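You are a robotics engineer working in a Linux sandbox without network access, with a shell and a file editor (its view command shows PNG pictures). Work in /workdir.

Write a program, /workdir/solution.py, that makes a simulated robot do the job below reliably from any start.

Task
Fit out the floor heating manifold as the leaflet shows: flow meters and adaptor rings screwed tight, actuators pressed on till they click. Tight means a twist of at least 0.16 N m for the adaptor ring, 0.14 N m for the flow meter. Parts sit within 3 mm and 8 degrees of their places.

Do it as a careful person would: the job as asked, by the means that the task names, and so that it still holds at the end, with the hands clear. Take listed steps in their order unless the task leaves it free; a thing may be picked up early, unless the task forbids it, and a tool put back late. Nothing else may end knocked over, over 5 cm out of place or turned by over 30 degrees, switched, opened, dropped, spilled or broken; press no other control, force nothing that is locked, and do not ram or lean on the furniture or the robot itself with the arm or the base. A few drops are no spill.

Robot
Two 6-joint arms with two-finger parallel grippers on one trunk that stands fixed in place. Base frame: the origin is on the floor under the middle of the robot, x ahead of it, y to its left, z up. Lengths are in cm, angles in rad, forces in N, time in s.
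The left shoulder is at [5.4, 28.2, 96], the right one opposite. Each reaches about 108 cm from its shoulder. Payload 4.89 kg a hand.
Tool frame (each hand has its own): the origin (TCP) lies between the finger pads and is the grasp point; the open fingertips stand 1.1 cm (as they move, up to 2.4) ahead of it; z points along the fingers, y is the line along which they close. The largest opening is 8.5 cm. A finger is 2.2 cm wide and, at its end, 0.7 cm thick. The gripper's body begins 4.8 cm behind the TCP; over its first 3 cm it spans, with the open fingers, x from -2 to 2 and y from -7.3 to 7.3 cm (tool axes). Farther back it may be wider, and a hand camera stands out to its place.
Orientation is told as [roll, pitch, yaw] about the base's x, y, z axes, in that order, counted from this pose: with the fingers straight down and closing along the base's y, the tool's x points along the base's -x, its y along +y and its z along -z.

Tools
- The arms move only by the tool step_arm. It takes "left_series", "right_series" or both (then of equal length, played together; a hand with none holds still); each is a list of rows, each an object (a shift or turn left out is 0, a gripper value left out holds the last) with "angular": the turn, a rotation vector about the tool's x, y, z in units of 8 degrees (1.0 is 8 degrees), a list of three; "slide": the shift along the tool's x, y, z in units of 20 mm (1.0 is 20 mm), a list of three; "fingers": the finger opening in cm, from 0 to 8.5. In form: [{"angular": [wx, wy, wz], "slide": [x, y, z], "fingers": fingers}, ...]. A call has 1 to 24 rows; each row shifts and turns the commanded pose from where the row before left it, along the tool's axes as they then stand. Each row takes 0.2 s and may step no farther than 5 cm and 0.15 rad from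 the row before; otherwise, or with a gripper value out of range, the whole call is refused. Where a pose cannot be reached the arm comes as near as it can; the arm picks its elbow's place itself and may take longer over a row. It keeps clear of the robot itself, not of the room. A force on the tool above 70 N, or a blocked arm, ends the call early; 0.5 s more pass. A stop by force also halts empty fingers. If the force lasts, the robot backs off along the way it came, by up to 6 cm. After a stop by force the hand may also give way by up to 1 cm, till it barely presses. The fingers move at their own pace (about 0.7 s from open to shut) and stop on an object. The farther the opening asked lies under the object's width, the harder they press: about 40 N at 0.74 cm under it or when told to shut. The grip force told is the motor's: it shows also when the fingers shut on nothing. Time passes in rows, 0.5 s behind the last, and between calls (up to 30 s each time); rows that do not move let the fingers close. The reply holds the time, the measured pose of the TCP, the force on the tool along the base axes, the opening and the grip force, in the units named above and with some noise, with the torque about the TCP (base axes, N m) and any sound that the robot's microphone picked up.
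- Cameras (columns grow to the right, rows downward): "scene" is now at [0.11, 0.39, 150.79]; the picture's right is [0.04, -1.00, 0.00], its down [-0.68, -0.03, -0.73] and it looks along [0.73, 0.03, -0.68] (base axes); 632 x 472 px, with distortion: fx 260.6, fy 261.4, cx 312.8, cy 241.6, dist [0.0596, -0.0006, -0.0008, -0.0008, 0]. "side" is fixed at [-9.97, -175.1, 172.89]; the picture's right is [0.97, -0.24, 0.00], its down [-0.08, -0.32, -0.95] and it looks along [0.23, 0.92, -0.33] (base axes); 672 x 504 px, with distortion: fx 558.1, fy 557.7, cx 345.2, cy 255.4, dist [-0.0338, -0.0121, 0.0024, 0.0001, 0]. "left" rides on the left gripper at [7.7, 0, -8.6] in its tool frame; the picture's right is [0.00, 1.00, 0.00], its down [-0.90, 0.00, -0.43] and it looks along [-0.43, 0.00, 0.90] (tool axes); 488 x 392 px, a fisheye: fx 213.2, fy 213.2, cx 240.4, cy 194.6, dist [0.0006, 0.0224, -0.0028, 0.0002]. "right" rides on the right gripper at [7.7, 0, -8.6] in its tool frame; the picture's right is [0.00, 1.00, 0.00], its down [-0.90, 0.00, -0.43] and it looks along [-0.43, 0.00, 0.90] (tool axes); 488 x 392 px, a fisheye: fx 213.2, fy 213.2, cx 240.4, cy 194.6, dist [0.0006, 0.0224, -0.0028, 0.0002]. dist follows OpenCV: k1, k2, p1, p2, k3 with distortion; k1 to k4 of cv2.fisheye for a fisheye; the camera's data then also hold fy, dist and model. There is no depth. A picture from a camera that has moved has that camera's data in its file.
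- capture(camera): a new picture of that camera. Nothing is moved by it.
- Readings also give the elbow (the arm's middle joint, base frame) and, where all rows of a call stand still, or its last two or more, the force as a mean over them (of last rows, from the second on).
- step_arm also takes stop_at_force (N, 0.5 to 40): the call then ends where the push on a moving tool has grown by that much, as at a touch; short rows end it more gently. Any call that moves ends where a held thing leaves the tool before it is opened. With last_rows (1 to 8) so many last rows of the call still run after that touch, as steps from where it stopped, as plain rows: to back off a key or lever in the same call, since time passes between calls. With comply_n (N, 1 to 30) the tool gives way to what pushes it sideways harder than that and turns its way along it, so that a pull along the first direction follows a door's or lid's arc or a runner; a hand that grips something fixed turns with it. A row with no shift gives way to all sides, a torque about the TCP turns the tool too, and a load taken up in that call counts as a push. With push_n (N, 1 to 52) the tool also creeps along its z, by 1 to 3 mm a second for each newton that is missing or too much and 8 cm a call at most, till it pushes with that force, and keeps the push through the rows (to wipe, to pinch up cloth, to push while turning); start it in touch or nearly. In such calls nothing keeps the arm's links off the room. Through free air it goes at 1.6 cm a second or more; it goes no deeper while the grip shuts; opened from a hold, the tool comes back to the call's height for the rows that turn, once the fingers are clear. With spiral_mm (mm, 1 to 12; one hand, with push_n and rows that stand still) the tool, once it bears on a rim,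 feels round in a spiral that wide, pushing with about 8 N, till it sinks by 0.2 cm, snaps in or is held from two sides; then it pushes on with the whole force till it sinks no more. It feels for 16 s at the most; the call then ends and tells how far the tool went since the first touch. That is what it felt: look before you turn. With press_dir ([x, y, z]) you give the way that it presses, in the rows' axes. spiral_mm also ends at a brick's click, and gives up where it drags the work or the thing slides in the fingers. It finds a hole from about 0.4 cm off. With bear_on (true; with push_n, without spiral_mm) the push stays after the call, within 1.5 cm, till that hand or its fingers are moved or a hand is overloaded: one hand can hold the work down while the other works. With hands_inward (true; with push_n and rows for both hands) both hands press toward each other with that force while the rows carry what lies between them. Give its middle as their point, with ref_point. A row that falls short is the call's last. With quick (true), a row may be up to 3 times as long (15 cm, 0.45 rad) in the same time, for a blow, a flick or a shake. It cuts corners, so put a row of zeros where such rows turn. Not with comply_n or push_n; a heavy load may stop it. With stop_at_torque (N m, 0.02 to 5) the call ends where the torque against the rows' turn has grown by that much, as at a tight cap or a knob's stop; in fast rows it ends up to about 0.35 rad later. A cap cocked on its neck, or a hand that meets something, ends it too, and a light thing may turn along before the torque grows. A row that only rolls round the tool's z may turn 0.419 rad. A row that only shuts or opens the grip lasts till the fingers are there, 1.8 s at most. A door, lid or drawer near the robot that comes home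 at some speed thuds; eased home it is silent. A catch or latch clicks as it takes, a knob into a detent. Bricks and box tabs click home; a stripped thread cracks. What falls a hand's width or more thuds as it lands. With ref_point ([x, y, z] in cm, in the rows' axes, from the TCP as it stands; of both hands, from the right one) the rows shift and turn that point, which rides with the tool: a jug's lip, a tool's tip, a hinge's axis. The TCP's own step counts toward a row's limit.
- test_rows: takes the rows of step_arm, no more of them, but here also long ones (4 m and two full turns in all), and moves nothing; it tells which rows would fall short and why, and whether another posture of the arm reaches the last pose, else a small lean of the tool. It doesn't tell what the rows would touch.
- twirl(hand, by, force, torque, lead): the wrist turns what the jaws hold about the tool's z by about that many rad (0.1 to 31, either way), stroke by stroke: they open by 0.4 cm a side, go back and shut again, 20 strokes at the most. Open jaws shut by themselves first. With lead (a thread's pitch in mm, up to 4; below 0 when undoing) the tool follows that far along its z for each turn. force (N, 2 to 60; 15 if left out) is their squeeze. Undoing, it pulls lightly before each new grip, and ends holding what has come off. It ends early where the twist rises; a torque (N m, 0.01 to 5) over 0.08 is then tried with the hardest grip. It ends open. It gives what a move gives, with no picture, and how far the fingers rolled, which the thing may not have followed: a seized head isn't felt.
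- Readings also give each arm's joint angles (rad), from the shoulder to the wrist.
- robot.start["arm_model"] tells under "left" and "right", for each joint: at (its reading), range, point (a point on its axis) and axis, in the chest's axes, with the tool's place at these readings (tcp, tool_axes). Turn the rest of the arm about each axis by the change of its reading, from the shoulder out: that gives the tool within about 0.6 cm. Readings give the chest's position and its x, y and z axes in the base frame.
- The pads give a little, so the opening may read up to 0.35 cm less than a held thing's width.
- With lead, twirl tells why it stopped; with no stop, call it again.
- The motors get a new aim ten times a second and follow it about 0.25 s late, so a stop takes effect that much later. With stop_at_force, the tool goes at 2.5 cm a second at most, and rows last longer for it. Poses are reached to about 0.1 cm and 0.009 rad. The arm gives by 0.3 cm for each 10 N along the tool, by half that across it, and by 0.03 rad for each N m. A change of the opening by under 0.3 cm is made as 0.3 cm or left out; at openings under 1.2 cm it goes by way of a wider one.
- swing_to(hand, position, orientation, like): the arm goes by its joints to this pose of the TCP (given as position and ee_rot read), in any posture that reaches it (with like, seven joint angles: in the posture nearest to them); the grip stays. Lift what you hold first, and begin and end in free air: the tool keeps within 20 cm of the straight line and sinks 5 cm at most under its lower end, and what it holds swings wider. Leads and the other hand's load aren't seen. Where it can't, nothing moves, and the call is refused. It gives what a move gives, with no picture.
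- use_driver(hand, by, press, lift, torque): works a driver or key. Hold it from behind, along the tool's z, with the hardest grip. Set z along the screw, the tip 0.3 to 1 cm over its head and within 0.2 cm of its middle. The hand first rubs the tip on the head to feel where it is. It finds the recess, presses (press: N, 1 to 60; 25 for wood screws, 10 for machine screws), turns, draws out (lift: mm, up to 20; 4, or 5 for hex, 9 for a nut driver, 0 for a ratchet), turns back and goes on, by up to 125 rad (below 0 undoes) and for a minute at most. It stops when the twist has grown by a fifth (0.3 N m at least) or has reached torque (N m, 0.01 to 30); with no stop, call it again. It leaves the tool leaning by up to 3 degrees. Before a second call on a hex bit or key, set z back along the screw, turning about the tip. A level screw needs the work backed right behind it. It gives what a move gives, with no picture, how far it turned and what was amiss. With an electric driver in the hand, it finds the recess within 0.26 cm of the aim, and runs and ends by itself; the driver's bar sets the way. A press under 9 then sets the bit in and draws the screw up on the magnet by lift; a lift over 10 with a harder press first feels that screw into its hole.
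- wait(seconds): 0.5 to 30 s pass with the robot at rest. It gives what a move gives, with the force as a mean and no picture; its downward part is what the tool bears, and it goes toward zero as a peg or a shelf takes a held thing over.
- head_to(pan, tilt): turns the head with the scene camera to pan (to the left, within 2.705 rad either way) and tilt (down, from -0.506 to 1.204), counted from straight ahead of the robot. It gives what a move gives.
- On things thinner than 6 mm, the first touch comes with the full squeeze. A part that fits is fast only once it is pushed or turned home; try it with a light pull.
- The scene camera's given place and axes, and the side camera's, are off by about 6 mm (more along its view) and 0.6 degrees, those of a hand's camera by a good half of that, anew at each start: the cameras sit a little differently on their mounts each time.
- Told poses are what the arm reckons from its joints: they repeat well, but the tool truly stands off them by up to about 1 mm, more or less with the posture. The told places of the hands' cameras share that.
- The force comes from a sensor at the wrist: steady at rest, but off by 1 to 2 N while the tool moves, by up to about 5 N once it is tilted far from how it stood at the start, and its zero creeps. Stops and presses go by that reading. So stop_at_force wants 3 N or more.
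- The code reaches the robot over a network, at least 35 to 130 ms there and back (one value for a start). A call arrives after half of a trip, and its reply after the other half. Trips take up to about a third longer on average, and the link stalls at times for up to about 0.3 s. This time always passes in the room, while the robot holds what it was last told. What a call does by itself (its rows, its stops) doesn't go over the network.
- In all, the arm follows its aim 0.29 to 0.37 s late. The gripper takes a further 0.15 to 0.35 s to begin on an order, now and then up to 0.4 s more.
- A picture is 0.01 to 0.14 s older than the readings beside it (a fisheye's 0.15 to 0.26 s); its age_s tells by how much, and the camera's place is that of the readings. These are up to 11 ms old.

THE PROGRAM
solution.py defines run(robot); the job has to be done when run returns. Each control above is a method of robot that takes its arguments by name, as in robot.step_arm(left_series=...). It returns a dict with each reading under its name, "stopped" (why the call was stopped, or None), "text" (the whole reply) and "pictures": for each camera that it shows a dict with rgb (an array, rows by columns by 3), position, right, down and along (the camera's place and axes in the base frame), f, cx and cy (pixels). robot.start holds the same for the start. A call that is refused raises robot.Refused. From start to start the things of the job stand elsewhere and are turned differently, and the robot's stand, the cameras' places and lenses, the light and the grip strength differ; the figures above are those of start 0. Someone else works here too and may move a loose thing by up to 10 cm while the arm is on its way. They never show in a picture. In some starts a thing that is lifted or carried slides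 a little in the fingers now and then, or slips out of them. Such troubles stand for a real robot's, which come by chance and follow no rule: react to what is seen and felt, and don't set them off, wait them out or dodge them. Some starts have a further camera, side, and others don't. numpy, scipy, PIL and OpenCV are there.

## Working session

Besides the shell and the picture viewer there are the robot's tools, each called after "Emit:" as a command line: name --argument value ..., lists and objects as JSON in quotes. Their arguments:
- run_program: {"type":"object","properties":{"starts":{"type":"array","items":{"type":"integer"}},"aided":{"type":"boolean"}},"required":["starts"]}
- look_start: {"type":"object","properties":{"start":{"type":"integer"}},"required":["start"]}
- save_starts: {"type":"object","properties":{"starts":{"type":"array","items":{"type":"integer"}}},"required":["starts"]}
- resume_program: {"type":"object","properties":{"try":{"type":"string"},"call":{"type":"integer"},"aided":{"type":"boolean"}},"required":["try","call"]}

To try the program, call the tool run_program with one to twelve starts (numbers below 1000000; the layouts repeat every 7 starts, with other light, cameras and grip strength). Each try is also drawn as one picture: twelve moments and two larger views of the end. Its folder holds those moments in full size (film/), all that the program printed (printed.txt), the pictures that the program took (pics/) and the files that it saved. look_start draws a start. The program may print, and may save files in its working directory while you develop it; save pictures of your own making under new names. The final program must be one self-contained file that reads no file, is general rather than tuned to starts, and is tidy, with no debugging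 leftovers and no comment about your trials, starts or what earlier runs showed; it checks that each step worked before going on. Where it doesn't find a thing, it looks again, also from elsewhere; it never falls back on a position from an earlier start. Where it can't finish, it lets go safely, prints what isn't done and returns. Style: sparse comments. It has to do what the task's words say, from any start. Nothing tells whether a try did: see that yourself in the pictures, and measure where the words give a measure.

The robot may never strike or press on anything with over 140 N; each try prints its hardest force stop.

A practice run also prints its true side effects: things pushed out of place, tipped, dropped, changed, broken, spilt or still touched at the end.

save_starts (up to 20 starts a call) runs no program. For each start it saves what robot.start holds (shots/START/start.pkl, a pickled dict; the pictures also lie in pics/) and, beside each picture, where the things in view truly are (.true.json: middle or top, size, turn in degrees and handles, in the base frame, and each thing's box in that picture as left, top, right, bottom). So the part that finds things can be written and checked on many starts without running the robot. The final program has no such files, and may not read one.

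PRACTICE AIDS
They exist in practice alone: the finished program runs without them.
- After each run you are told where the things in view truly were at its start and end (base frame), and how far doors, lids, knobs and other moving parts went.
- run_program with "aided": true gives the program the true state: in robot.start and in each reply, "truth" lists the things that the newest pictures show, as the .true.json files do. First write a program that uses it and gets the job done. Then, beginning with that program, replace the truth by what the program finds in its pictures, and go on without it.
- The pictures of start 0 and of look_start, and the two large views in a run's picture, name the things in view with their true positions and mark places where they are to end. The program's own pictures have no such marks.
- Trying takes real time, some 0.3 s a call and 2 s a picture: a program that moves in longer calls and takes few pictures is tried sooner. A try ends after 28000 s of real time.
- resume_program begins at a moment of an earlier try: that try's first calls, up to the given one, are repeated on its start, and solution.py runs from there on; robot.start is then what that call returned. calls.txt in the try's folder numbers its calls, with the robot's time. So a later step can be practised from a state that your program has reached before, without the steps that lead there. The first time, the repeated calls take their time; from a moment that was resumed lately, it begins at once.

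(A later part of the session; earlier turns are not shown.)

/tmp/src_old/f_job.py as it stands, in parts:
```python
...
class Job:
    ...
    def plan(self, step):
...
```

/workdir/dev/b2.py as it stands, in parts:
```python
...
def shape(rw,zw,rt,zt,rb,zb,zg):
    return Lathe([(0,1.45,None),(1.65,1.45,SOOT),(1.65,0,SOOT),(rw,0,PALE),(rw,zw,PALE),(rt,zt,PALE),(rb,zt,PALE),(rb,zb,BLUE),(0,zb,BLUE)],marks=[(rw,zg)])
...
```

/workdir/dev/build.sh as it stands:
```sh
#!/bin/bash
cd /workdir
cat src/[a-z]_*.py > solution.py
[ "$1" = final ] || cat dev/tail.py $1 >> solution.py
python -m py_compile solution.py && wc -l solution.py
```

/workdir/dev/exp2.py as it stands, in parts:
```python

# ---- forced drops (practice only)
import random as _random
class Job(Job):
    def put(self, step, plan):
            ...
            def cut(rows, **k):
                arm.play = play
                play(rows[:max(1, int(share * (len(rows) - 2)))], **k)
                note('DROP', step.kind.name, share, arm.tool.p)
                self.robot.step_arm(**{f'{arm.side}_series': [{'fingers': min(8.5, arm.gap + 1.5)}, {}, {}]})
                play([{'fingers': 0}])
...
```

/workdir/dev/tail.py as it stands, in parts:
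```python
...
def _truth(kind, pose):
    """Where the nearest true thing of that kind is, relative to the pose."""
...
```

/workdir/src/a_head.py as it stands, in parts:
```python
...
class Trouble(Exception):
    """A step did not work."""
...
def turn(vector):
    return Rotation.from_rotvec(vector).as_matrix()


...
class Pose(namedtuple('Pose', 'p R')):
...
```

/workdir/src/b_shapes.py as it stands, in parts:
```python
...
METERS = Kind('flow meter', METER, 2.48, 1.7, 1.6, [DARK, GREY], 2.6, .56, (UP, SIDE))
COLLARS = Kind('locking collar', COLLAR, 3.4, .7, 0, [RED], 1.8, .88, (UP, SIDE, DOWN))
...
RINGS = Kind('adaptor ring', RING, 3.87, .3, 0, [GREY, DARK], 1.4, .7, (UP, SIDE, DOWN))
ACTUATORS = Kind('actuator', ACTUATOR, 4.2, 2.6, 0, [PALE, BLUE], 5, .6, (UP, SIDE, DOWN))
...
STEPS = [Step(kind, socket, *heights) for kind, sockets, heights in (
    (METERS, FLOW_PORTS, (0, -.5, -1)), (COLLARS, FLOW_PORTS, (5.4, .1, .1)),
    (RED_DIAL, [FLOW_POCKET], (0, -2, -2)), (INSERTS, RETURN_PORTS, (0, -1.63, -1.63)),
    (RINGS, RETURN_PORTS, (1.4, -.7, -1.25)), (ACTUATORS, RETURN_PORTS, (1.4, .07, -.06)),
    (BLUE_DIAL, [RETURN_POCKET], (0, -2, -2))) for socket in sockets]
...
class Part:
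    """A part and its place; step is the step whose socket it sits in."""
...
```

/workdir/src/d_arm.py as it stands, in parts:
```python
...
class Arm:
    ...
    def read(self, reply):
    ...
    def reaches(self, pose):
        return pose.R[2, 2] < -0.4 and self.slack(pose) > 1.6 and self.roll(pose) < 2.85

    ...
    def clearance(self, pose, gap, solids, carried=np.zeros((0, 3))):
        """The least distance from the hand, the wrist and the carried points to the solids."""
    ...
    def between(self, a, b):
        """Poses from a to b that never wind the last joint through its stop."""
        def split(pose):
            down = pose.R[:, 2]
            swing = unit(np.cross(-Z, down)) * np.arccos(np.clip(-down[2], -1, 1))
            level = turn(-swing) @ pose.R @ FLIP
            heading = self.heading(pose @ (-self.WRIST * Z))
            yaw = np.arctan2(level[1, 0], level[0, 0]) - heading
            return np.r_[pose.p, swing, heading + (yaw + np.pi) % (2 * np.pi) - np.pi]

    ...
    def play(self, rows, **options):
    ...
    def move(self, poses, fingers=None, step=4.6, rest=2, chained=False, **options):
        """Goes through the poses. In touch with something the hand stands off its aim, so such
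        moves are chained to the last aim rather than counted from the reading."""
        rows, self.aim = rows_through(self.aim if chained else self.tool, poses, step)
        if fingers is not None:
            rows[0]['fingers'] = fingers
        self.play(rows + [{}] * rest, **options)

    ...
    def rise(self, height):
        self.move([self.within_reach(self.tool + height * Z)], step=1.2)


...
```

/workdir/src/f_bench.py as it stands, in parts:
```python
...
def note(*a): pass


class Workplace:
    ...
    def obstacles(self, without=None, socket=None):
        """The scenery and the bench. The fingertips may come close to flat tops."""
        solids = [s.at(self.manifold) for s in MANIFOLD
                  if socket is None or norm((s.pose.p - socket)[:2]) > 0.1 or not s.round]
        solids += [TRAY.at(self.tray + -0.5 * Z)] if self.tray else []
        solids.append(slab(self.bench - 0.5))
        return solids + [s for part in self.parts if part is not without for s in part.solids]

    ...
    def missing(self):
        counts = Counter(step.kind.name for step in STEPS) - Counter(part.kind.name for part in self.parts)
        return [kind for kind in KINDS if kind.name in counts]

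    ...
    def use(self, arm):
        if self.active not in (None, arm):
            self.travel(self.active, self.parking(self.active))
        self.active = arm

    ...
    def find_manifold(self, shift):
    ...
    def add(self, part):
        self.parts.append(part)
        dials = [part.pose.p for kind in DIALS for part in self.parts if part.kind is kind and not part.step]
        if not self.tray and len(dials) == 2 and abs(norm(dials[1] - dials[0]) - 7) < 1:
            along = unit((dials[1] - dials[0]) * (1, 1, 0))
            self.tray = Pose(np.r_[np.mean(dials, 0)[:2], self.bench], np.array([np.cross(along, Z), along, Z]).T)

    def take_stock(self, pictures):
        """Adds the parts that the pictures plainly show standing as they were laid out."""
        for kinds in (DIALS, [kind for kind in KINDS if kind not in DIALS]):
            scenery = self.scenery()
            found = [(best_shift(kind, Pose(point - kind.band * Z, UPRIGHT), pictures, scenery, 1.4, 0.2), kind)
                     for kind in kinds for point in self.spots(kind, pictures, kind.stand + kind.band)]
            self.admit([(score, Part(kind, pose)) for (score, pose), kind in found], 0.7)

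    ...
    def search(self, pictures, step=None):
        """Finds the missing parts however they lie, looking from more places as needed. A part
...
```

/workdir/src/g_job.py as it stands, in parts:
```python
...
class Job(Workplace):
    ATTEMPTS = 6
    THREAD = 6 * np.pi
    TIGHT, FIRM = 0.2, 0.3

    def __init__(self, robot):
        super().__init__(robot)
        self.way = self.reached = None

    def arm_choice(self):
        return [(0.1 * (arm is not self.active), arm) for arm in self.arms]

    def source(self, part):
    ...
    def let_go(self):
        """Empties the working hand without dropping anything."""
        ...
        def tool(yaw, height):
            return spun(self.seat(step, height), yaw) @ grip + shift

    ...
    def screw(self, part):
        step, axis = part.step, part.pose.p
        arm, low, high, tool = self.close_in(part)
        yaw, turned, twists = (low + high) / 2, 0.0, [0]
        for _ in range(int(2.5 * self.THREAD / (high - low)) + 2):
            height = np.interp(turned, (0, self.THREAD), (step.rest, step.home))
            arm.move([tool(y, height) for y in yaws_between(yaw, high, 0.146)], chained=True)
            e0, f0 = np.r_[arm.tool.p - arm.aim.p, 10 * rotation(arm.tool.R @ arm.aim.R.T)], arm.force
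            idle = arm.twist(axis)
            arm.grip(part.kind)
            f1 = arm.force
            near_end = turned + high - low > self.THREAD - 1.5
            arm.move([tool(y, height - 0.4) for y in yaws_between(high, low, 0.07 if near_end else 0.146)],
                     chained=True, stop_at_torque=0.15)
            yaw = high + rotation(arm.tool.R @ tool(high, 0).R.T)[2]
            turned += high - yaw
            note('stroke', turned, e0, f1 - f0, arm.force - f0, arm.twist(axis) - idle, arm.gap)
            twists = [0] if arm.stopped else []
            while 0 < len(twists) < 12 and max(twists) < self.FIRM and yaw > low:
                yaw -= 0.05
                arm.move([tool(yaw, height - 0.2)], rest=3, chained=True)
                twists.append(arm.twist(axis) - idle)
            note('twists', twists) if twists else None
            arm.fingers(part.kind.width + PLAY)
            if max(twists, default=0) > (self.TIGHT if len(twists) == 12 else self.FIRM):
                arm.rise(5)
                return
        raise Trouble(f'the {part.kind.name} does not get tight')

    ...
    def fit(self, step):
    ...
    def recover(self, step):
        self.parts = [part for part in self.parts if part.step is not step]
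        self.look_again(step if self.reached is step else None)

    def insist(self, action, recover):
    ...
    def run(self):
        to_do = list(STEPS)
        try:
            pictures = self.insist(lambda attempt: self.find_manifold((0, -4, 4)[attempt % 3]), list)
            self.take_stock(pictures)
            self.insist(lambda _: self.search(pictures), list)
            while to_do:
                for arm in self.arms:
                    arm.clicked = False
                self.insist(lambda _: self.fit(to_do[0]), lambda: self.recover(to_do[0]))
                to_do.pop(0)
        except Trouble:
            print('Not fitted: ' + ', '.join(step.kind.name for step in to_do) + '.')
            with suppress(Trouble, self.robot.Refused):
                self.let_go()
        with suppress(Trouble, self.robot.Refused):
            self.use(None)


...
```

```bash
cd /workdir; grep -h -B3 -A1 "spiral " runs/016*/notes.txt | grep -v "reply\|socket" | cut -c1-230; grep -h "touch\|press\|tug" runs/016_start{3,7,19}/notes.txt | cut -c1-150
```

```text
 602.3 #248 p35 put [-0.03  0.03  3.22] [1.7 0.8 0.1] TRUE [-0.06  0.01  0.05] tilt 0 yaw -68.0
 609.7 #249 p35 spiral [-0.16 -0.04  0.16] [1.1 0.4 1.1] stopped in row 8 (right hand): it sank and bears again, or is held from two sides; the commanded pose is now the measured one
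 613.2 #252 p36 verify -0.05 1.05 TRUE [-0.14  0.05  0.02] tilt 0 yaw -68.0
--
 906.4 #386 p74 put [ 0.07 -0.04  0.68] [0.  0.9 1.7] TRUE [-0.01  0.08 -0.01] tilt 0 yaw -87.0
 909.6 #387 p74 spiral [-0.02 -0.02  0.05] [-0.6  0.3  1.9] stopped in row 8 (left hand): it sank and bears again, or is held from two sides; the commanded pose is now the measured one
 913.1 #389 p74 strokes left 0.0 -1.46 1.44
--
1582.9 #642 p124 put [-0.01  0.    0.44] [-0.3  1.6 -1. ] TRUE [ 0.   -0.05 -0.03] tilt 1 yaw -171.0
1600.5 #643 p124 spiral [-0.29  0.    0.13] [ 9.9 -1.4  7.6] 
--
 652.3 #272 p50 put [-0.02  0.02  1.5 ] [ 0.7 -0.4 -0.1] TRUE [0.06 0.02 0.03] tilt 0 yaw -80.0
 655.0 #273 p50 spiral [-0.02  0.02  0.14] [ 0.  -2.4  1.2] stopped in row 8 (right hand): it sank and bears again, or is held from two sides; the commanded pose is now the measured one
 658.4 #276 p51 verify -0.15 1.17 TRUE [0.02 0.05 0.04] tilt 0 yaw -80.0
--
 763.5 #317 p63 put [ 0.04 -0.02  3.25] [-0.8 -0.3  1.8] TRUE [-0.08 -0.08  0.07] tilt 0 yaw -58.0
 767.3 #318 p63 spiral [-0.01 -0.07  0.1 ] [-0.1 -0.8  1.8] stopped in row 8 (right hand): it sank and bears again, or is held from two sides; the commanded pose is now the measured one
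 770.7 #321 p64 verify -0.0 0.95 TRUE [ 0.02 -0.12  0.07] tilt 0 yaw -58.0
--
 817.6 #347 p62 put [0.04 0.04 0.61] [-0.7 -0.4  0.5] TRUE [ 0.01 -0.03  0.18] tilt 1 yaw -132.0
 821.2 #348 p62 spiral [-0.1   0.01  0.04] [-0.3 -0.8  1.7] stopped in row 8 (left hand): it sank and bears again, or is held from two sides; the commanded pose is now the measured one
 824.6 #350 p62 strokes left 0.0 -1.46 1.44
--
 961.1 #397 p66 put [0.02 0.01 0.49] [-0.3 -0.6  0.8] TRUE [ 0.04 -0.07  0.1 ] tilt 3 yaw -162.0
 969.7 #398 p66 spiral [-0.05  0.03 -0.02] [-1.7 -0.8  1.7] stopped in row 8 (left hand): it sank and bears again, or is held from two sides; the commanded pose is now the measured one
 973.1 #400 p66 strokes left 0.0 -0.81 2.09
--
1340.3 #539 p82 put [-0.05  0.05  0.38] [-0.6 -1.3  0.4] TRUE [ 0.11 -0.04  0.19] tilt 0 yaw -111.0
1347.4 #540 p82 spiral [-0.23  0.04  0.12] [ 0.2 -1.3  2.4] stopped in row 8 (left hand): it sank and bears again, or is held from two sides; the commanded pose is now the measured one
1466.9 #597 p111 touch [ 0.01 -0.    0.14] [-0.3 -0.2  1.9]
1470.0 #598 p111 press [ 0.06 -0.02 -0.02] [-6.6 -2.9 33.7] True TRUE [-0.08  0.01  0.09] tilt 1 yaw -120.0
1504.6 #615 p115 touch [-0.01 -0.04  0.11] [-0.3  1.1 -0.5]
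1507.7 #616 p115 press [-0.03 -0.04 -0.05] [-5.7  4.  33.7] True TRUE [-0.07  0.01  0.09] tilt 0 yaw -62.0
1539.0 #632 p119 touch [-0.01 -0.03  0.11] [-0.5  0.6  0.4]
1542.2 #633 p119 press [-0.01 -0.08 -0.06] [-6.4  4.1 35. ] True TRUE [-0.05  0.01  0.09] tilt 1 yaw -142.0
1277.9 #509 p75 touch [0.03 0.01 0.13] [-1.5 -0.3  3.3]
1281.0 #510 p75 press [ 0.02  0.04 -0.04] [-8.3 -3.1 34.5] True TRUE [-0.01  0.01  0.15] tilt 1 yaw -121.0
1315.7 #527 p79 touch [-0.   -0.03  0.16] [-0.8 -1.6  2.5]
1318.8 #528 p79 press [ 0.01 -0.04 -0.01] [-6.   1.8 34.6] True TRUE [-0.01  0.01  0.15] tilt 0 yaw -161.0
1356.0 #545 p83 touch [-0.01  0.01  0.15] [-1.1 -1.9  3. ]
1359.1 #546 p83 press [ 0.05 -0.04  0.01] [-7.2  1.2 34.8] True TRUE [-0.02  0.01  0.15] tilt 0 yaw -110.0
1291.5 #499 p82 touch [-0.01 -0.03  0.14] [0.4 0.4 1.6]
1294.5 #500 p82 press [-0.   -0.02  0.01] [-6.8 -0.4 33.7] True TRUE [0.05 0.06 0.15] tilt 1 yaw -92.0
1335.5 #518 p86 touch [0.06 0.03 0.14] [0.  0.4 2. ]
1338.6 #519 p86 press [ 0.07  0.01 -0.01] [-5.8 -1.1 33.8] True TRUE [0.05 0.06 0.15] tilt 1 yaw -111.0
1378.5 #537 p90 touch [ 0.08 -0.03  0.16] [0.1 0.4 1.4]
1381.6 #538 p90 press [ 0.06  0.   -0.  ] [-6.5  0.6 34. ] True TRUE [0.05 0.06 0.15] tilt 1 yaw -66.0
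```

```bash
cd /workdir; python - <<'E'
p='src/g_job.py'; s=open(p).read()
s=s.replace("TIGHT, FIRM = 0.2, 0.3\n","TIGHT, FIRM, NUDGES = 0.2, 0.35, 20\n")
s=s.replace("while 0 < len(twists) < 12 and","while 0 < len(twists) < self.NUDGES and")
s=s.replace("yaw -= 0.05\n","yaw -= 0.03\n")
s=s.replace("if len(twists) == 12 else","if len(twists) == self.NUDGES else")
open(p,'w').write(s)
E
cat > dev/exp3.py <<'E'


# ---- every part is toppled once near where it stood, and that part must be used (practice only)
import random as _random


class Job(Job):
    def put(self, step, plan):
        arm, rng = plan.arm, self.rng
        if id(step) not in self.dropped:
            self.dropped.add(id(step))
            solids, carried = self.obstacles(), arm.hold @ step.kind.shape.skin
            for _ in range(60):
                tilt = rng.choice((-1, 1)) * rng.uniform(0.3, 0.9) * (rng.random() < 0.8)
                up = arm.tool + rng.uniform(0, 8) * Z
                pose = Pose(up.p + (rng.uniform(-1, 1), rng.uniform(-1, 1), 0), up.R @ turn(tilt * Y))
                if arm.reaches(pose) and all(arm.clearance(p, 6, solids, carried) > 0.3 for p in arm.between(up, pose)):
                    arm.move([up, pose])
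                    break
            else:
                tilt = 0
            note('DROP', step.kind.name, tilt, arm.tool.p)
            for part in self.parts:
                if part.kind is step.kind and not part.step:
                    part.step = 'reserved'
            self.robot.step_arm(**{f'{arm.side}_series': [{'fingers': min(8.5, arm.gap + 1.5)}, {}, {}]})
            arm.rise(0) if False else None
            arm.span = None
            arm.play([{}])
            arm.load, arm.shut = None, False
            raise Trouble('forced drop')
        return super().put(step, plan)

    def examine(self, *a):
        score, part = super().examine(*a)
        if part:
            note('   ', _truth(part.kind, part.pose))
        return score, part

    def screw(self, part):
        if part.kind is METERS or True:
            return super().screw(part)

    def run(self):
        self.dropped = set()
        self.rng = _random.Random(int(self.robot.start['pictures']['scene']['rgb'].sum()))
        pictures = self.insist(lambda attempt: self.find_manifold((0, -4, 4)[attempt % 3]), list)
        self.take_stock(pictures)
        self.insist(lambda _: self.search(pictures), list)
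        self.ATTEMPTS = 4
        failed, out = set(), ''
        for i, step in enumerate(STEPS):
            needs = {COLLARS.name: i - 3, RINGS.name: i - 3, ACTUATORS.name: i - 3}.get(step.kind.name)
            if needs in failed:
                failed.add(i)
                out += '-'
                continue
            for arm in self.arms:
                arm.clicked = False
            try:
                self.insist(lambda _: self.fit(step), lambda: self.recover(step))
                out += 'o'
                note('OK', step.kind.name)
            except Trouble:
                out += 'F'
                failed.add(i)
                note('FAILED', step.kind.name)
                with suppress(Trouble):
                    self.let_go()
                for part in self.parts:
                    if part.kind is step.kind and not part.step:
                        part.step = 'lost'
                if step.kind in self.missing():
                    self.parts.append(Part(step.kind, Pose(np.array([0., 0, 0]), UPRIGHT)))
                    self.parts[-1].step = 'lost'
            for part in self.parts:
                if part.step == 'reserved':
                    part.step = None
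        _print(out)
        self.use(None)


_print = print
def print(*a): pass
E
dev/build.sh dev/exp3.py
```

```text
1610 solution.py
```

Emit:
run_program --starts '[28,29,30,32]' --aided true

```text
start 28: the program crashed; ended at 16 s after 16 calls; force stops 0; side effects: none; picture: runs/017_start28/film.png
truly, at the start (base frame, cm): valve insert middle [72.6, 37.0, 75.5], turned -69.0 degrees; locking collar middle [80.4, -22.7, 75.1], turned -83.0 degrees; valve insert middle [64.1, 27.3, 75.5], turned -83.0 degrees; locking collar middle [73.1, -26.3, 75.1], turned -100.0 degrees; valve insert middle [73.1, 10.7, 75.5], turned -54.0 degrees; locking collar middle [68.3, -33.7, 75.1], turned -51.0 degrees; red thermometer middle [92.7, -26.7, 76.2], turned -101.0 degrees; blue thermometer middle [94.0, -19.9, 76.2], turned -101.0 degrees; adaptor ring middle [73.2, 43.7, 74.9], turned -122.0 degrees; zone actuator middle [94.7, 29.6, 76.6], turned -71.0 degrees; flow meter middle [99.8, -18.9, 78.8], turned -101.0 degrees; adaptor ring middle [72.0, 26.7, 74.9], turned -103.0 degrees; zone actuator middle [90.1, 36.6, 76.6], turned -111.0 degrees; flow meter middle [98.8, -24.3, 78.8], turned -101.0 degrees; adaptor ring middle [81.3, 19.7, 74.9], turned -63.0 degrees; zone actuator middle [86.3, 29.2, 76.6], turned -91.0 degrees
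truly, at the end (base frame, cm): valve insert middle [72.6, 37.0, 75.5], turned -69.0 degrees; locking collar middle [80.4, -22.7, 75.1], turned -83.0 degrees; valve insert middle [64.1, 27.3, 75.5], turned -83.0 degrees; locking collar middle [73.1, -26.3, 75.1], turned -100.0 degrees; valve insert middle [73.1, 10.7, 75.5], turned -54.0 degrees; locking collar middle [68.3, -33.7, 75.1], turned -51.0 degrees; red thermometer middle [92.7, -26.7, 76.2], turned -101.0 degrees; blue thermometer middle [94.0, -19.9, 76.2], turned -101.0 degrees; adaptor ring middle [73.2, 43.7, 74.9], turned -122.0 degrees; zone actuator middle [94.7, 29.6, 76.6], turned -71.0 degrees; flow meter middle [99.8, -18.9, 78.8], turned -101.0 degrees; adaptor ring middle [72.0, 26.7, 74.9], turned -103.0 degrees; zone actuator middle [90.1, 36.6, 76.6], turned -111.0 degrees; flow meter middle [98.8, -24.3, 78.8], turned -101.0 degrees; adaptor ring middle [81.3, 19.7, 74.9], turned -63.0 degrees; zone actuator middle [86.3, 29.2, 76.6], turned -91.0 degrees
Traceback (most recent call last):
  File "solution.py", line 1515, in run
    note('end', _time.process_time() - t0)
    ~~~~^^^^^^^^^^^^^^^^^^^^^^^^^^^^^^^^^^
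  File "solution.py", line 1461, in note
    print('%6.1f #%d p%d' % (_S['t'], _S['calls'], len(_S['pics']) - 1),
    ~~~~~^^^^^^^^^^^^^^^^^^^^^^^^^^^^^^^^^^^^^^^^^^^^^^^^^^^^^^^^^^^^^^^
TypeError: print() got an unexpected keyword argument 'file'

start 29: the program crashed; ended at 18 s after 16 calls; force stops 0; side effects: none; picture: runs/017_start29/film.png
truly, at the start (base frame, cm): valve insert middle [73.5, 49.5, 75.5], turned -106.0 degrees; locking collar middle [71.3, -4.0, 75.1], turned -69.0 degrees; valve insert middle [66.3, 36.3, 75.5], turned -73.0 degrees; locking collar middle [68.6, -12.9, 75.1], turned -84.0 degrees; valve insert middle [67.8, 23.2, 75.5], turned -68.0 degrees; locking collar middle [72.4, -28.3, 75.1], turned -98.0 degrees; red thermometer middle [79.5, -22.1, 76.2], turned -103.0 degrees; blue thermometer middle [81.1, -15.2, 76.2], turned -103.0 degrees; adaptor ring middle [85.0, 51.1, 74.9], turned -103.0 degrees; zone actuator middle [96.5, 37.2, 76.6], turned -58.0 degrees; flow meter middle [86.9, -14.5, 78.8], turned -103.0 degrees; adaptor ring middle [79.4, 44.4, 74.9], turned -107.0 degrees; zone actuator middle [92.4, 46.6, 76.6], turned -86.0 degrees; flow meter middle [85.7, -19.8, 78.8], turned -103.0 degrees; adaptor ring middle [73.4, 34.3, 74.9], turned -108.0 degrees; zone actuator middle [83.6, 24.9, 76.6], turned -67.0 degrees
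truly, at the end (base frame, cm): valve insert middle [73.5, 49.5, 75.5], turned -106.0 degrees; locking collar middle [71.3, -4.0, 75.1], turned -69.0 degrees; valve insert middle [66.3, 36.3, 75.5], turned -73.0 degrees; locking collar middle [68.6, -12.9, 75.1], turned -84.0 degrees; valve insert middle [67.8, 23.2, 75.5], turned -68.0 degrees; locking collar middle [72.4, -28.3, 75.1], turned -98.0 degrees; red thermometer middle [79.5, -22.1, 76.2], turned -103.0 degrees; blue thermometer middle [81.1, -15.2, 76.2], turned -103.0 degrees; adaptor ring middle [85.0, 51.1, 74.9], turned -103.0 degrees; zone actuator middle [96.5, 37.2, 76.6], turned -58.0 degrees; flow meter middle [86.9, -14.5, 78.8], turned -103.0 degrees; adaptor ring middle [79.4, 44.4, 74.9], turned -107.0 degrees; zone actuator middle [92.4, 46.6, 76.6], turned -86.0 degrees; flow meter middle [85.7, -19.8, 78.8], turned -103.0 degrees; adaptor ring middle [73.4, 34.3, 74.9], turned -108.0 degrees; zone actuator middle [83.6, 24.9, 76.6], turned -67.0 degrees
Traceback (most recent call last):
  File "solution.py", line 1515, in run
    note('end', _time.process_time() - t0)
    ~~~~^^^^^^^^^^^^^^^^^^^^^^^^^^^^^^^^^^
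  File "solution.py", line 1461, in note
    print('%6.1f #%d p%d' % (_S['t'], _S['calls'], len(_S['pics']) - 1),
    ~~~~~^^^^^^^^^^^^^^^^^^^^^^^^^^^^^^^^^^^^^^^^^^^^^^^^^^^^^^^^^^^^^^^
TypeError: print() got an unexpected keyword argument 'file'

start 30: the program crashed; ended at 16 s after 16 calls; force stops 0; side effects: none; picture: runs/017_start30/film.png
truly, at the start (base frame, cm): valve insert middle [73.7, 33.1, 75.5], turned -104.0 degrees; locking collar middle [71.3, -13.6, 75.1], turned -115.0 degrees; valve insert middle [72.7, 25.2, 75.5], turned -127.0 degrees; locking collar middle [77.0, -21.7, 75.1], turned -71.0 degrees; valve insert middle [73.5, 13.0, 75.5], turned -76.0 degrees; locking collar middle [69.1, -24.8, 75.1], turned -61.0 degrees; red thermometer middle [88.8, -35.0, 76.2], turned -70.0 degrees; blue thermometer middle [86.4, -28.5, 76.2], turned -70.0 degrees; adaptor ring middle [70.8, 40.4, 74.9], turned -115.0 degrees; zone actuator middle [86.7, 41.4, 76.6], turned -56.0 degrees; flow meter middle [90.9, -24.7, 78.8], turned -70.0 degrees; adaptor ring middle [79.6, 36.4, 74.9], turned -98.0 degrees; zone actuator middle [100.1, 26.9, 76.6], turned -71.0 degrees; flow meter middle [92.8, -29.9, 78.8], turned -70.0 degrees; adaptor ring middle [67.2, 16.4, 74.9], turned -63.0 degrees; zone actuator middle [86.5, 29.9, 76.6], turned -78.0 degrees
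truly, at the end (base frame, cm): valve insert middle [73.7, 33.1, 75.5], turned -104.0 degrees; locking collar middle [71.3, -13.6, 75.1], turned -115.0 degrees; valve insert middle [72.7, 25.2, 75.5], turned -127.0 degrees; locking collar middle [77.0, -21.7, 75.1], turned -71.0 degrees; valve insert middle [73.5, 13.0, 75.5], turned -76.0 degrees; locking collar middle [69.1, -24.8, 75.1], turned -61.0 degrees; red thermometer middle [88.8, -35.0, 76.2], turned -70.0 degrees; blue thermometer middle [86.4, -28.5, 76.2], turned -70.0 degrees; adaptor ring middle [70.8, 40.4, 74.9], turned -115.0 degrees; zone actuator middle [86.7, 41.4, 76.6], turned -56.0 degrees; flow meter middle [90.9, -24.7, 78.8], turned -70.0 degrees; adaptor ring middle [79.6, 36.4, 74.9], turned -98.0 degrees; zone actuator middle [100.1, 26.9, 76.6], turned -71.0 degrees; flow meter middle [92.8, -29.9, 78.8], turned -70.0 degrees; adaptor ring middle [67.2, 16.4, 74.9], turned -63.0 degrees; zone actuator middle [86.5, 29.9, 76.6], turned -78.0 degrees
Traceback (most recent call last):
  File "solution.py", line 1515, in run
    note('end', _time.process_time() - t0)
    ~~~~^^^^^^^^^^^^^^^^^^^^^^^^^^^^^^^^^^
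  File "solution.py", line 1461, in note
    print('%6.1f #%d p%d' % (_S['t'], _S['calls'], len(_S['pics']) - 1),
    ~~~~~^^^^^^^^^^^^^^^^^^^^^^^^^^^^^^^^^^^^^^^^^^^^^^^^^^^^^^^^^^^^^^^
TypeError: print() got an unexpected keyword argument 'file'

start 32: the program crashed; ended at 17 s after 16 calls; force stops 0; side effects: none; picture: runs/017_start32/film.png
truly, at the start (base frame, cm): valve insert middle [73.7, 26.2, 75.5], turned -115.0 degrees; locking collar middle [64.7, -31.8, 75.1], turned -82.0 degrees; valve insert middle [74.8, 19.1, 75.5], turned -84.0 degrees; locking collar middle [77.5, -27.6, 75.1], turned -64.0 degrees; valve insert middle [84.2, 4.3, 75.5], turned -100.0 degrees; locking collar middle [79.9, -35.6, 75.1], turned -102.0 degrees; red thermometer middle [91.3, -41.3, 76.2], turned -95.0 degrees; blue thermometer middle [91.9, -34.3, 76.2], turned -95.0 degrees; adaptor ring middle [87.4, 20.7, 74.9], turned -79.0 degrees; zone actuator middle [88.2, 30.2, 76.6], turned -79.0 degrees; flow meter middle [97.5, -32.8, 78.8], turned -95.0 degrees; adaptor ring middle [74.0, 9.6, 74.9], turned -111.0 degrees; zone actuator middle [98.4, 18.9, 76.6], turned -118.0 degrees; flow meter middle [97.1, -38.3, 78.8], turned -95.0 degrees; adaptor ring middle [82.0, 9.7, 74.9], turned -115.0 degrees; zone actuator middle [88.6, 10.3, 76.6], turned -93.0 degrees
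truly, at the end (base frame, cm): valve insert middle [73.7, 26.2, 75.5], turned -115.0 degrees; locking collar middle [64.7, -31.8, 75.1], turned -82.0 degrees; valve insert middle [74.8, 19.1, 75.5], turned -84.0 degrees; locking collar middle [77.5, -27.6, 75.1], turned -64.0 degrees; valve insert middle [84.2, 4.3, 75.5], turned -100.0 degrees; locking collar middle [79.9, -35.6, 75.1], turned -102.0 degrees; red thermometer middle [91.3, -41.3, 76.2], turned -95.0 degrees; blue thermometer middle [91.9, -34.3, 76.2], turned -95.0 degrees; adaptor ring middle [87.4, 20.7, 74.9], turned -79.0 degrees; zone actuator middle [88.2, 30.2, 76.6], turned -79.0 degrees; flow meter middle [97.5, -32.8, 78.8], turned -95.0 degrees; adaptor ring middle [74.0, 9.6, 74.9], turned -111.0 degrees; zone actuator middle [98.4, 18.9, 76.6], turned -118.0 degrees; flow meter middle [97.1, -38.3, 78.8], turned -95.0 degrees; adaptor ring middle [82.0, 9.7, 74.9], turned -115.0 degrees; zone actuator middle [88.6, 10.3, 76.6], turned -93.0 degrees
Traceback (most recent call last):
  File "solution.py", line 1515, in run
    note('end', _time.process_time() - t0)
    ~~~~^^^^^^^^^^^^^^^^^^^^^^^^^^^^^^^^^^
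  File "solution.py", line 1461, in note
    print('%6.1f #%d p%d' % (_S['t'], _S['calls'], len(_S['pics']) - 1),
    ~~~~~^^^^^^^^^^^^^^^^^^^^^^^^^^^^^^^^^^^^^^^^^^^^^^^^^^^^^^^^^^^^^^^
TypeError: print() got an unexpected keyword argument 'file'
```

```bash
cd /workdir; python - <<'E'
p='dev/exp3.py'; s=open(p).read()
s=s.replace("def print(*a): pass","def print(*a, **k):\n    if k or 'Trouble' not in str(a[0])[:8]:\n        _print(*a, **k)")
s=s.replace("            arm.rise(0) if False else None\n","")
s=s[:s.index("    def screw(self, part):")]+s[s.index("    def run(self):"):]
open(p,'w').write(s)
E
dev/build.sh dev/exp3.py; rm -rf runs/017*
```

```text
1607 solution.py
```

Emit:
run_program --starts '[28,29,30,32]' --aided true

```text
start 28: the program ran to its end; ended at 5161 s after 1969 calls; force stops 0; side effects: none; picture: runs/018_start28/film.png
truly, at the start (base frame, cm): valve insert middle [72.6, 37.0, 75.5], turned -69.0 degrees; locking collar middle [80.4, -22.7, 75.1], turned -83.0 degrees; valve insert middle [64.1, 27.3, 75.5], turned -83.0 degrees; locking collar middle [73.1, -26.3, 75.1], turned -100.0 degrees; valve insert middle [73.1, 10.7, 75.5], turned -54.0 degrees; locking collar middle [68.3, -33.7, 75.1], turned -51.0 degrees; red thermometer middle [92.7, -26.7, 76.2], turned -101.0 degrees; blue thermometer middle [94.0, -19.9, 76.2], turned -101.0 degrees; adaptor ring middle [73.2, 43.7, 74.9], turned -122.0 degrees; zone actuator middle [94.7, 29.6, 76.6], turned -71.0 degrees; flow meter middle [99.8, -18.9, 78.8], turned -101.0 degrees; adaptor ring middle [72.0, 26.7, 74.9], turned -103.0 degrees; zone actuator middle [90.1, 36.6, 76.6], turned -111.0 degrees; flow meter middle [98.8, -24.3,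 78.8], turned -101.0 degrees; adaptor ring middle [81.3, 19.7, 74.9], turned -63.0 degrees; zone actuator middle [86.3, 29.2, 76.6], turned -91.0 degrees
truly, at the end (base frame, cm): locking collar middle [90.5, 4.5, 86.4], turned 106.0 degrees; valve insert middle [61.8, 64.3, 73.6], turned 91.0 degrees; locking collar middle [90.5, -7.6, 86.4], turned -65.0 degrees; valve insert middle [79.5, -1.6, 83.5], turned -64.0 degrees; locking collar middle [90.6, -1.5, 86.4], turned -24.0 degrees; red thermometer middle [93.0, -26.0, 77.6], turned -100.0 degrees; blue thermometer middle [89.9, -17.6, 76.5], turned -136.0 degrees; adaptor ring middle [79.5, 4.5, 83.4], turned -142.0 degrees; zone actuator middle [94.7, 29.6, 76.6], turned -71.0 degrees; flow meter middle [90.5, 4.5, 87.4], turned -65.0 degrees; adaptor ring middle [66.9, 29.4, 74.9], turned -29.0 degrees; zone actuator middle [90.1, 36.6, 76.6], turned -111.0 degrees; flow meter middle [90.5, -1.5, 87.4], turned -73.0 degrees; adaptor ring middle [81.3, 19.7, 74.9], turned -63.0 degrees; zone actuator middle [79.5, 4.5, 86.2], turned -110.0 degrees; flow meter middle [90.5, -7.5, 87.4], turned -85.0 degrees
ooooooFFoo-Fo--oF

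start 29: the program ran to its end; ended at 4086 s after 1575 calls; force stops 0; side effects: none; picture: runs/018_start29/film.png
truly, at the start (base frame, cm): valve insert middle [73.5, 49.5, 75.5], turned -106.0 degrees; locking collar middle [71.3, -4.0, 75.1], turned -69.0 degrees; valve insert middle [66.3, 36.3, 75.5], turned -73.0 degrees; locking collar middle [68.6, -12.9, 75.1], turned -84.0 degrees; valve insert middle [67.8, 23.2, 75.5], turned -68.0 degrees; locking collar middle [72.4, -28.3, 75.1], turned -98.0 degrees; red thermometer middle [79.5, -22.1, 76.2], turned -103.0 degrees; blue thermometer middle [81.1, -15.2, 76.2], turned -103.0 degrees; adaptor ring middle [85.0, 51.1, 74.9], turned -103.0 degrees; zone actuator middle [96.5, 37.2, 76.6], turned -58.0 degrees; flow meter middle [86.9, -14.5, 78.8], turned -103.0 degrees; adaptor ring middle [79.4, 44.4, 74.9], turned -107.0 degrees; zone actuator middle [92.4, 46.6, 76.6], turned -86.0 degrees; flow meter middle [85.7, -19.8, 78.8], turned -103.0 degrees; adaptor ring middle [73.4, 34.3, 74.9], turned -108.0 degrees; zone actuator middle [83.6, 24.9, 76.6], turned -67.0 degrees
truly, at the end (base frame, cm): valve insert middle [79.5, 2.5, 83.5], turned 129.0 degrees; locking collar middle [90.5, 8.5, 86.4], turned -32.0 degrees; valve insert middle [132.5, -53.2, 72.5], turned -5.0 degrees; locking collar middle [90.5, 2.5, 86.4], turned 20.0 degrees; valve insert middle [92.7, 18.3, 74.4], turned 68.0 degrees; locking collar middle [90.5, 14.5, 86.4], turned -72.0 degrees; red thermometer middle [90.6, 20.5, 85.8], turned 113.0 degrees; blue thermometer middle [79.5, 20.5, 83.8], turned 39.0 degrees; adaptor ring middle [89.2, 50.5, 74.9], turned -147.0 degrees; zone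 actuator middle [97.0, 36.0, 76.6], turned -58.0 degrees; flow meter middle [90.5, 8.5, 87.4], turned -120.0 degrees; adaptor ring middle [79.5, 2.5, 83.4], turned -140.0 degrees; zone actuator middle [79.5, 2.5, 86.2], turned 103.0 degrees; flow meter middle [90.5, 14.5, 87.4], turned -53.0 degrees; adaptor ring middle [74.2, 34.1, 74.9], turned -108.0 degrees; zone actuator middle [83.8, 25.2, 76.6], turned -65.0 degrees
ooooooooFFo--o--o

start 30: the program ran to its end; ended at 3421 s after 1310 calls; force stops 0; side effects: none; picture: runs/018_start30/film.png
truly, at the start (base frame, cm): valve insert middle [73.7, 33.1, 75.5], turned -104.0 degrees; locking collar middle [71.3, -13.6, 75.1], turned -115.0 degrees; valve insert middle [72.7, 25.2, 75.5], turned -127.0 degrees; locking collar middle [77.0, -21.7, 75.1], turned -71.0 degrees; valve insert middle [73.5, 13.0, 75.5], turned -76.0 degrees; locking collar middle [69.1, -24.8, 75.1], turned -61.0 degrees; red thermometer middle [88.8, -35.0, 76.2], turned -70.0 degrees; blue thermometer middle [86.4, -28.5, 76.2], turned -70.0 degrees; adaptor ring middle [70.8, 40.4, 74.9], turned -115.0 degrees; zone actuator middle [86.7, 41.4, 76.6], turned -56.0 degrees; flow meter middle [90.9, -24.7, 78.8], turned -70.0 degrees; adaptor ring middle [79.6, 36.4, 74.9], turned -98.0 degrees; zone actuator middle [100.1, 26.9, 76.6], turned -71.0 degrees; flow meter middle [92.8, -29.9, 78.8], turned -70.0 degrees; adaptor ring middle [67.2, 16.4, 74.9], turned -63.0 degrees; zone actuator middle [86.5, 29.9, 76.6], turned -78.0 degrees
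truly, at the end (base frame, cm): valve insert middle [61.6, 34.4, 75.0], turned -24.0 degrees; locking collar middle [90.5, -1.6, 86.4], turned -99.0 degrees; valve insert middle [79.5, -1.5, 83.5], turned 115.0 degrees; locking collar middle [77.0, -21.7, 75.1], turned -71.0 degrees; valve insert middle [78.0, 14.7, 75.0], turned -159.0 degrees; locking collar middle [69.1, -24.8, 75.1], turned -61.0 degrees; red thermometer middle [90.5, 10.4, 85.8], turned 146.0 degrees; blue thermometer middle [79.5, 10.5, 83.8], turned 125.0 degrees; adaptor ring middle [67.8, 49.3, 74.9], turned 1.0 degrees; zone actuator middle [86.7, 41.4, 76.6], turned -56.0 degrees; flow meter middle [83.3, -16.2, 75.3], turned 107.0 degrees; adaptor ring middle [79.6, 36.4, 74.9], turned -98.0 degrees; zone actuator middle [100.1, 26.9, 76.6], turned -71.0 degrees; flow meter middle [90.5, -1.5, 87.4], turned -68.0 degrees; adaptor ring middle [67.2, 16.4, 74.9], turned -63.0 degrees; zone actuator middle [86.5, 29.9, 76.6], turned -78.0 degrees
FoF-o-oFoF-F----o

start 32: the program ran to its end; ended at 4328 s after 1660 calls; force stops 0; side effects: none; picture: runs/018_start32/film.png
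truly, at the start (base frame, cm): valve insert middle [73.7, 26.2, 75.5], turned -115.0 degrees; locking collar middle [64.7, -31.8, 75.1], turned -82.0 degrees; valve insert middle [74.8, 19.1, 75.5], turned -84.0 degrees; locking collar middle [77.5, -27.6, 75.1], turned -64.0 degrees; valve insert middle [84.2, 4.3, 75.5], turned -100.0 degrees; locking collar middle [79.9, -35.6, 75.1], turned -102.0 degrees; red thermometer middle [91.3, -41.3, 76.2], turned -95.0 degrees; blue thermometer middle [91.9, -34.3, 76.2], turned -95.0 degrees; adaptor ring middle [87.4, 20.7, 74.9], turned -79.0 degrees; zone actuator middle [88.2, 30.2, 76.6], turned -79.0 degrees; flow meter middle [97.5, -32.8, 78.8], turned -95.0 degrees; adaptor ring middle [74.0, 9.6, 74.9], turned -111.0 degrees; zone actuator middle [98.4, 18.9, 76.6], turned -118.0 degrees; flow meter middle [97.1, -38.3, 78.8], turned -95.0 degrees; adaptor ring middle [82.0, 9.7, 74.9], turned -115.0 degrees; zone actuator middle [88.6, 10.3, 76.6], turned -93.0 degrees
truly, at the end (base frame, cm): valve insert middle [79.5, -5.5, 83.5], turned 161.0 degrees; locking collar middle [90.5, -17.5, 86.4], turned -90.0 degrees; valve insert middle [79.5, -17.5, 83.5], turned 26.0 degrees; locking collar middle [77.5, -27.6, 75.1], turned -64.0 degrees; locking collar middle [90.5, -11.6, 86.4], turned -55.0 degrees; red thermometer middle [90.5, 0.4, 85.8], turned 149.0 degrees; blue thermometer middle [79.5, 0.5, 83.8], turned 53.0 degrees; adaptor ring middle [87.6, 20.0, 74.9], turned -93.0 degrees; zone actuator middle [79.5, -11.5, 86.2], turned -120.0 degrees; flow meter middle [94.5, -24.7, 75.3], turned -104.0 degrees; adaptor ring middle [79.5, -11.5, 83.4], turned 57.0 degrees; zone actuator middle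 [98.4, 18.9, 76.6], turned -118.0 degrees; flow meter middle [90.5, -11.5, 87.4], turned -117.0 degrees; adaptor ring middle [79.5, -5.5, 83.4], turned 157.0 degrees; zone actuator middle [79.5, -5.5, 86.2], turned -87.0 degrees; flow meter middle [90.5, -17.5, 87.4], turned -110.0 degrees
ooFoo-ooooFoo-ooo
```

```bash
cd /workdir; cat > dev/fails.py <<'E'
import sys,re
d=sys.argv[1]; want=sys.argv[2] if len(sys.argv)>2 else 'FAILED'
L=open('/workdir/runs/%s/notes.txt'%d).read().split('\n')
blk=[];n=0
for l in L:
    w=l.split()
    if len(w)<4: continue
    if w[3]=='DROP': blk=[]
    if w[3] not in('stroke','twists','socket','strokes','missing','[reply]') and 'forced drop' not in l:
        l=re.sub(r'\s+',' ',l); l=re.sub(r'^ ?\S+ #\d+ ','',l)
        if w[3]=='examined':
            m=re.match(r'(p\d+) examined (\[.*?\]) (\[.*?\]) (\[.*?\]) (.*)',l)
            sc=[float(x) for x in m[3][1:-1].split()]
            l='%s exam %s %s %s'%(m[1],m[2],max(sc,default=0),m[5])
        if w[3]=='TRUE' or w[3]=='no': blk[-1]+=' | '+l.split(' ',1)[1]; continue
        blk.append(l)
    if w[3] in('OK','FAILED'):
        if w[3]==want:
            print('-----',n); print('\n'.join(x[:190] for x in blk[:int(sys.argv[3]) if len(sys.argv)>3 else 22]))
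        n+=1
E
python dev/fails.py 018_start30 FAILED 16
```

```text
----- 0
p22 DROP flow meter -0.61 [ 90.15 -25.53 87.23]
p32 candidates [0.72 0.85 0.85 0.9 0.9 ]
p35 exam [70.7 40.5 77.12] 0.62 flow meter [70.27 40.23 73.92] [0. 0. 1.] | TRUE [ 13.03 -56.43 -1.82] tilt 90 yaw 107.0
p38 exam [ 83.36 -16.62 75.16] 1.08 flow meter [ 86.37 -15.2 75.15] [-0.96 -0.29 0.01] | TRUE [-0.01 -0.07 0.13] tilt 90 yaw 107.0
p38 found flow meter [ 86.37 -15.2 75.15] 1.08
p38 TROUBLE no flow meter can be got at
p48 candidates [0.66 0.86 0.86 0.96 0.96]
p51 exam [70.7 40.5 77.12] 0.59 flow meter [70.57 40.17 73.92] [0. 0. 1.] | TRUE [ 12.73 -56.37 -1.82] tilt 90 yaw 107.0
p54 exam [ 83.36 -16.32 75.16] 0.95 flow meter [ 86.35 -15.21 75.15] [-0.96 -0.29 0.01] | TRUE [ 0.01 -0.07 0.13] tilt 90 yaw 107.0
p54 found flow meter [ 86.35 -15.21 75.15] 0.95
p54 TROUBLE no flow meter can be got at
p64 candidates [0.64 0.83 0.83 0.97 0.97]
p67 exam [70.7 40.5 77.12] 0.6 flow meter [70.5 40.18 73.92] [0. 0. 1.] | TRUE [ 12.8 -56.38 -1.82] tilt 90 yaw 107.0
p70 exam [105.1 -15.4 78.72] 0.5 flow meter [105.5 -15.27 75.52] [0. 0. 1.] | TRUE [-12.7 -14.63 0.08] tilt 0 yaw -70.0
p73 exam [107.1 -11. 78.72] 0.48 flow meter [106.14 -12.76 75.52] [0. 0. 1.] | TRUE [-13.34 -17.14 0.08] tilt 0 yaw -70.0
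p82 candidates [0.83 0.87 0.87 0.99 0.99]
----- 2
p114 DROP flow meter 0.0 [ 93.61 -35.4 89.12]
p124 candidates [0.42 0.43 0.49 0.62 0.7 ]
p127 exam [ 99.8 -37.25 75.16] 1.06 flow meter [ 99.86 -40.48 75.22] [-0.07 1. -0.02] | TRUE [-16.32 21.09 0.14] tilt 90 yaw 107.0
p127 found flow meter [ 99.86 -40.48 75.22] 1.06
p127 TROUBLE no flow meter can be got at
p137 candidates [0.48 0.55 0.65 0.65 0.78]
p140 exam [79.6 36.3 77.12] 0.55 flow meter [79.05 36.46 73.92] [0. 0. 1.] | TRUE [ 11.45 -37.96 10.28] tilt 0 yaw -68.0
p143 exam [67.2 16.3 77.12] 0.63 flow meter [67.02 16.68 73.92] [0. 0. 1.] | TRUE [ 23.48 -18.18 10.28] tilt 0 yaw -68.0
p146 exam [70.7 40.5 77.12] 0.6 flow meter [70.61 40.18 73.92] [0. 0. 1.] | TRUE [ 19.89 -41.68 10.28] tilt 0 yaw -68.0
p155 candidates [0.41 0.42 0.45 0.58 0.65]
p158 exam [ 99.5 -37.25 75.16] 0.93 flow meter [ 99.86 -40.45 75.17] [-0.09 1. -0. ] | TRUE [-16.29 21.06 0.14] tilt 90 yaw 107.0
p158 found flow meter [ 99.86 -40.45 75.17] 0.93
p158 TROUBLE no flow meter can be got at
p168 candidates [0.44 0.44 0.46 0.48 0.65]
p171 exam [70.7 40.5 77.12] 0.6 flow meter [70.57 40.15 73.92] [0. 0. 1.] | TRUE [ 19.93 -41.65 10.28] tilt 0 yaw -68.0
p174 exam [105.1 -15.4 78.72] 0.51 flow meter [105.81 -14.87 75.52] [0. 0. 1.] | TRUE [-15.31 13.37 8.68] tilt 0 yaw -68.0
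----- 5
p285 DROP valve insert -0.41 [72.51 13.32 87.95]
p295 candidates [0.67 0.69 0.72 0.82 0.84]
p298 exam [78.02 14.68 74.9 ] 1.06 valve insert [77.35 16.07 74.73] [ 0.4 -0.91 0.1 ] | TRUE [ 0.05 -0.01 0.12] tilt 84 yaw -159.0
p298 found valve insert [77.35 16.07 74.73] 1.06
p298 TROUBLE no valve insert can be got at
p308 candidates [0.7 0.7 0.72 0.73 0.86]
p311 exam [79.53 -8.1 83.44] 0.57 valve insert [79.53 -7.51 81.94] [0. 0. 1.] | TRUE [-1.53 22.2 -8.44] tilt 84 yaw -159.0
p314 exam [78.02 14.68 74.9 ] 0.93 valve insert [77.36 16.06 74.76] [ 0.4 -0.91 0.08] | TRUE [0.04 0.01 0.11] tilt 84 yaw -159.0
p314 found valve insert [77.36 16.06 74.76] 0.93
p314 TROUBLE no valve insert can be got at
p324 candidates [0.62 0.7 0.7 0.71 0.83]
p327 exam [79.53 -8.1 83.44] 0.57 valve insert [79.53 -7.52 81.94] [0. 0. 1.] | TRUE [-1.53 22.2 -8.44] tilt 84 yaw -159.0
p330 exam [ 85.7 -15.4 75.42] 0.65 valve insert [ 83.66 -15.71 74.95] [ 0.98 0.18 -0.02] | TRUE [-7.14 30.13 0.08] tilt 84 yaw -159.0
p333 exam [ 99.5 -39.5 75.42] 0.6 valve insert [ 99.15 -37.73 75.04] [ 0.28 -0.96 -0.06] | TRUE [-21.58 53.87 0.04] tilt 84 yaw -159.0
p342 candidates [0.64 0.69 0.69 0.89 1.13]
p345 exam [94.1 6.9 75.42] 0.41 valve insert [93.95 7.81 74.2 ] [-0.05 -0.33 0.94] | TRUE [-15.87 7.38 -0.61] tilt 84 yaw -159.0
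----- 7
p370 DROP valve insert -0.82 [72.88 33.6 81.94]
p380 candidates [0.68 0.68 0.75 0.8 0.82]
p383 exam [68. 38.3 75.42] 0.98 valve insert [66.97 39.3 74.77] [ 0.78 -0.62 0.08] | TRUE [0.06 0.03 0.11] tilt 84 yaw -125.0
p383 found valve insert [66.97 39.3 74.77] 0.98
p383 TROUBLE no valve insert can be got at
p393 candidates [0.65 0.65 0.66 0.68 0.83]
p396 exam [79.49 5.1 83.44] 0.59 valve insert [79.88 3.15 82.54] [0. 0. 1.] | TRUE [-0.38 -4.65 -0.54] tilt 0 yaw 115.0
p399 exam [68. 38.3 75.42] 0.81 valve insert [66.97 39.36 74.81] [ 0.79 -0.61 0.05] | TRUE [ 0.04 -0.04 0.11] tilt 84 yaw -125.0
p399 found valve insert [66.97 39.36 74.81] 0.81
p399 TROUBLE no valve insert can be got at
p409 candidates [0.64 0.66 0.66 0.67 0.87]
p412 exam [79.49 4.8 83.44] 0.71 valve insert [79.02 4.81 81.94] [0. 0. 1.] | TRUE [ 0.48 -6.31 0.06] tilt 0 yaw 115.0
p415 exam [ 85.5 -15.4 75.42] 0.65 valve insert [ 85.47 -15.53 73.92] [0. 0. 1.] | TRUE [-5.97 14.03 8.08] tilt 0 yaw 115.0
p418 exam [ 99.5 -39.5 75.42] 0.7 valve insert [ 99.88 -40.52 75.1 ] [ 0.01 1. -0.08] | TRUE [-20.4 37.52 8.52] tilt 0 yaw 115.0
p427 candidates [0.58 0.59 0.63 0.67 0.71]
p430 exam [94.1 6.9 75.42] 0.42 valve insert [93.96 7.8 74.19] [-0.06 -0.31 0.95] | TRUE [-15.87 7.37 -0.61] tilt 84 yaw -159.0
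----- 8
p457 DROP adaptor ring 0.0 [70.63 39.57 84.68]
p467 candidates [0.61 0.63 1.01 1.12 1.12]
p470 exam [89.6 66.7 74.87] 1.26 adaptor ring [89.84 66.78 75.82] [ 0. 0. -1.] | TRUE [0.06 0.02 0.03] tilt 180 yaw 97.0
p470 found adaptor ring [89.84 66.78 75.82] 1.26
p470 rearrange 3.14 1.57 left 1.18 0.8 0.77 [72.46 57. 76.76]
p471 locate adaptor ring 1.21 [0. 0. 0.]
p471 at grip [-0.07 -0.02 0.06] [2.7 1.3 0.8]
p474 exam [70.62 57. 75.82] 0.43 adaptor ring [69.18 55.55 75.95] [-0.73 0.68 -0.12] | TRUE [2.11 0.81 0.06] tilt 90 yaw 90.0
p474 TROUBLE no adaptor ring is to be seen
p484 candidates [0.61 0.82 0.98 1.12 1.14]
p487 exam [67. 57.6 74.87] 1.26 adaptor ring [67.25 57.48 75.82] [ 0. 0. -1.] | TRUE [ 3.35 -0.48 1.03] tilt 90 yaw 90.0
p487 found adaptor ring [67.25 57.48 75.82] 1.26
p487 rearrange 3.14 1.57 left 1.18 0.8 0.77 [72.46 57. 76.76]
p488 locate adaptor ring 1.21 [0. 0. 0.]
p488 at grip [ 0.05 0.02 -0.05] [2.6 1.1 0.2]
p491 exam [70.62 57. 75.82] 0.37 adaptor ring [69.33 55.5 75.97] [-0.74 0.66 -0.14] | TRUE [2.07 0.48 0.06] tilt 90 yaw 89.0
```

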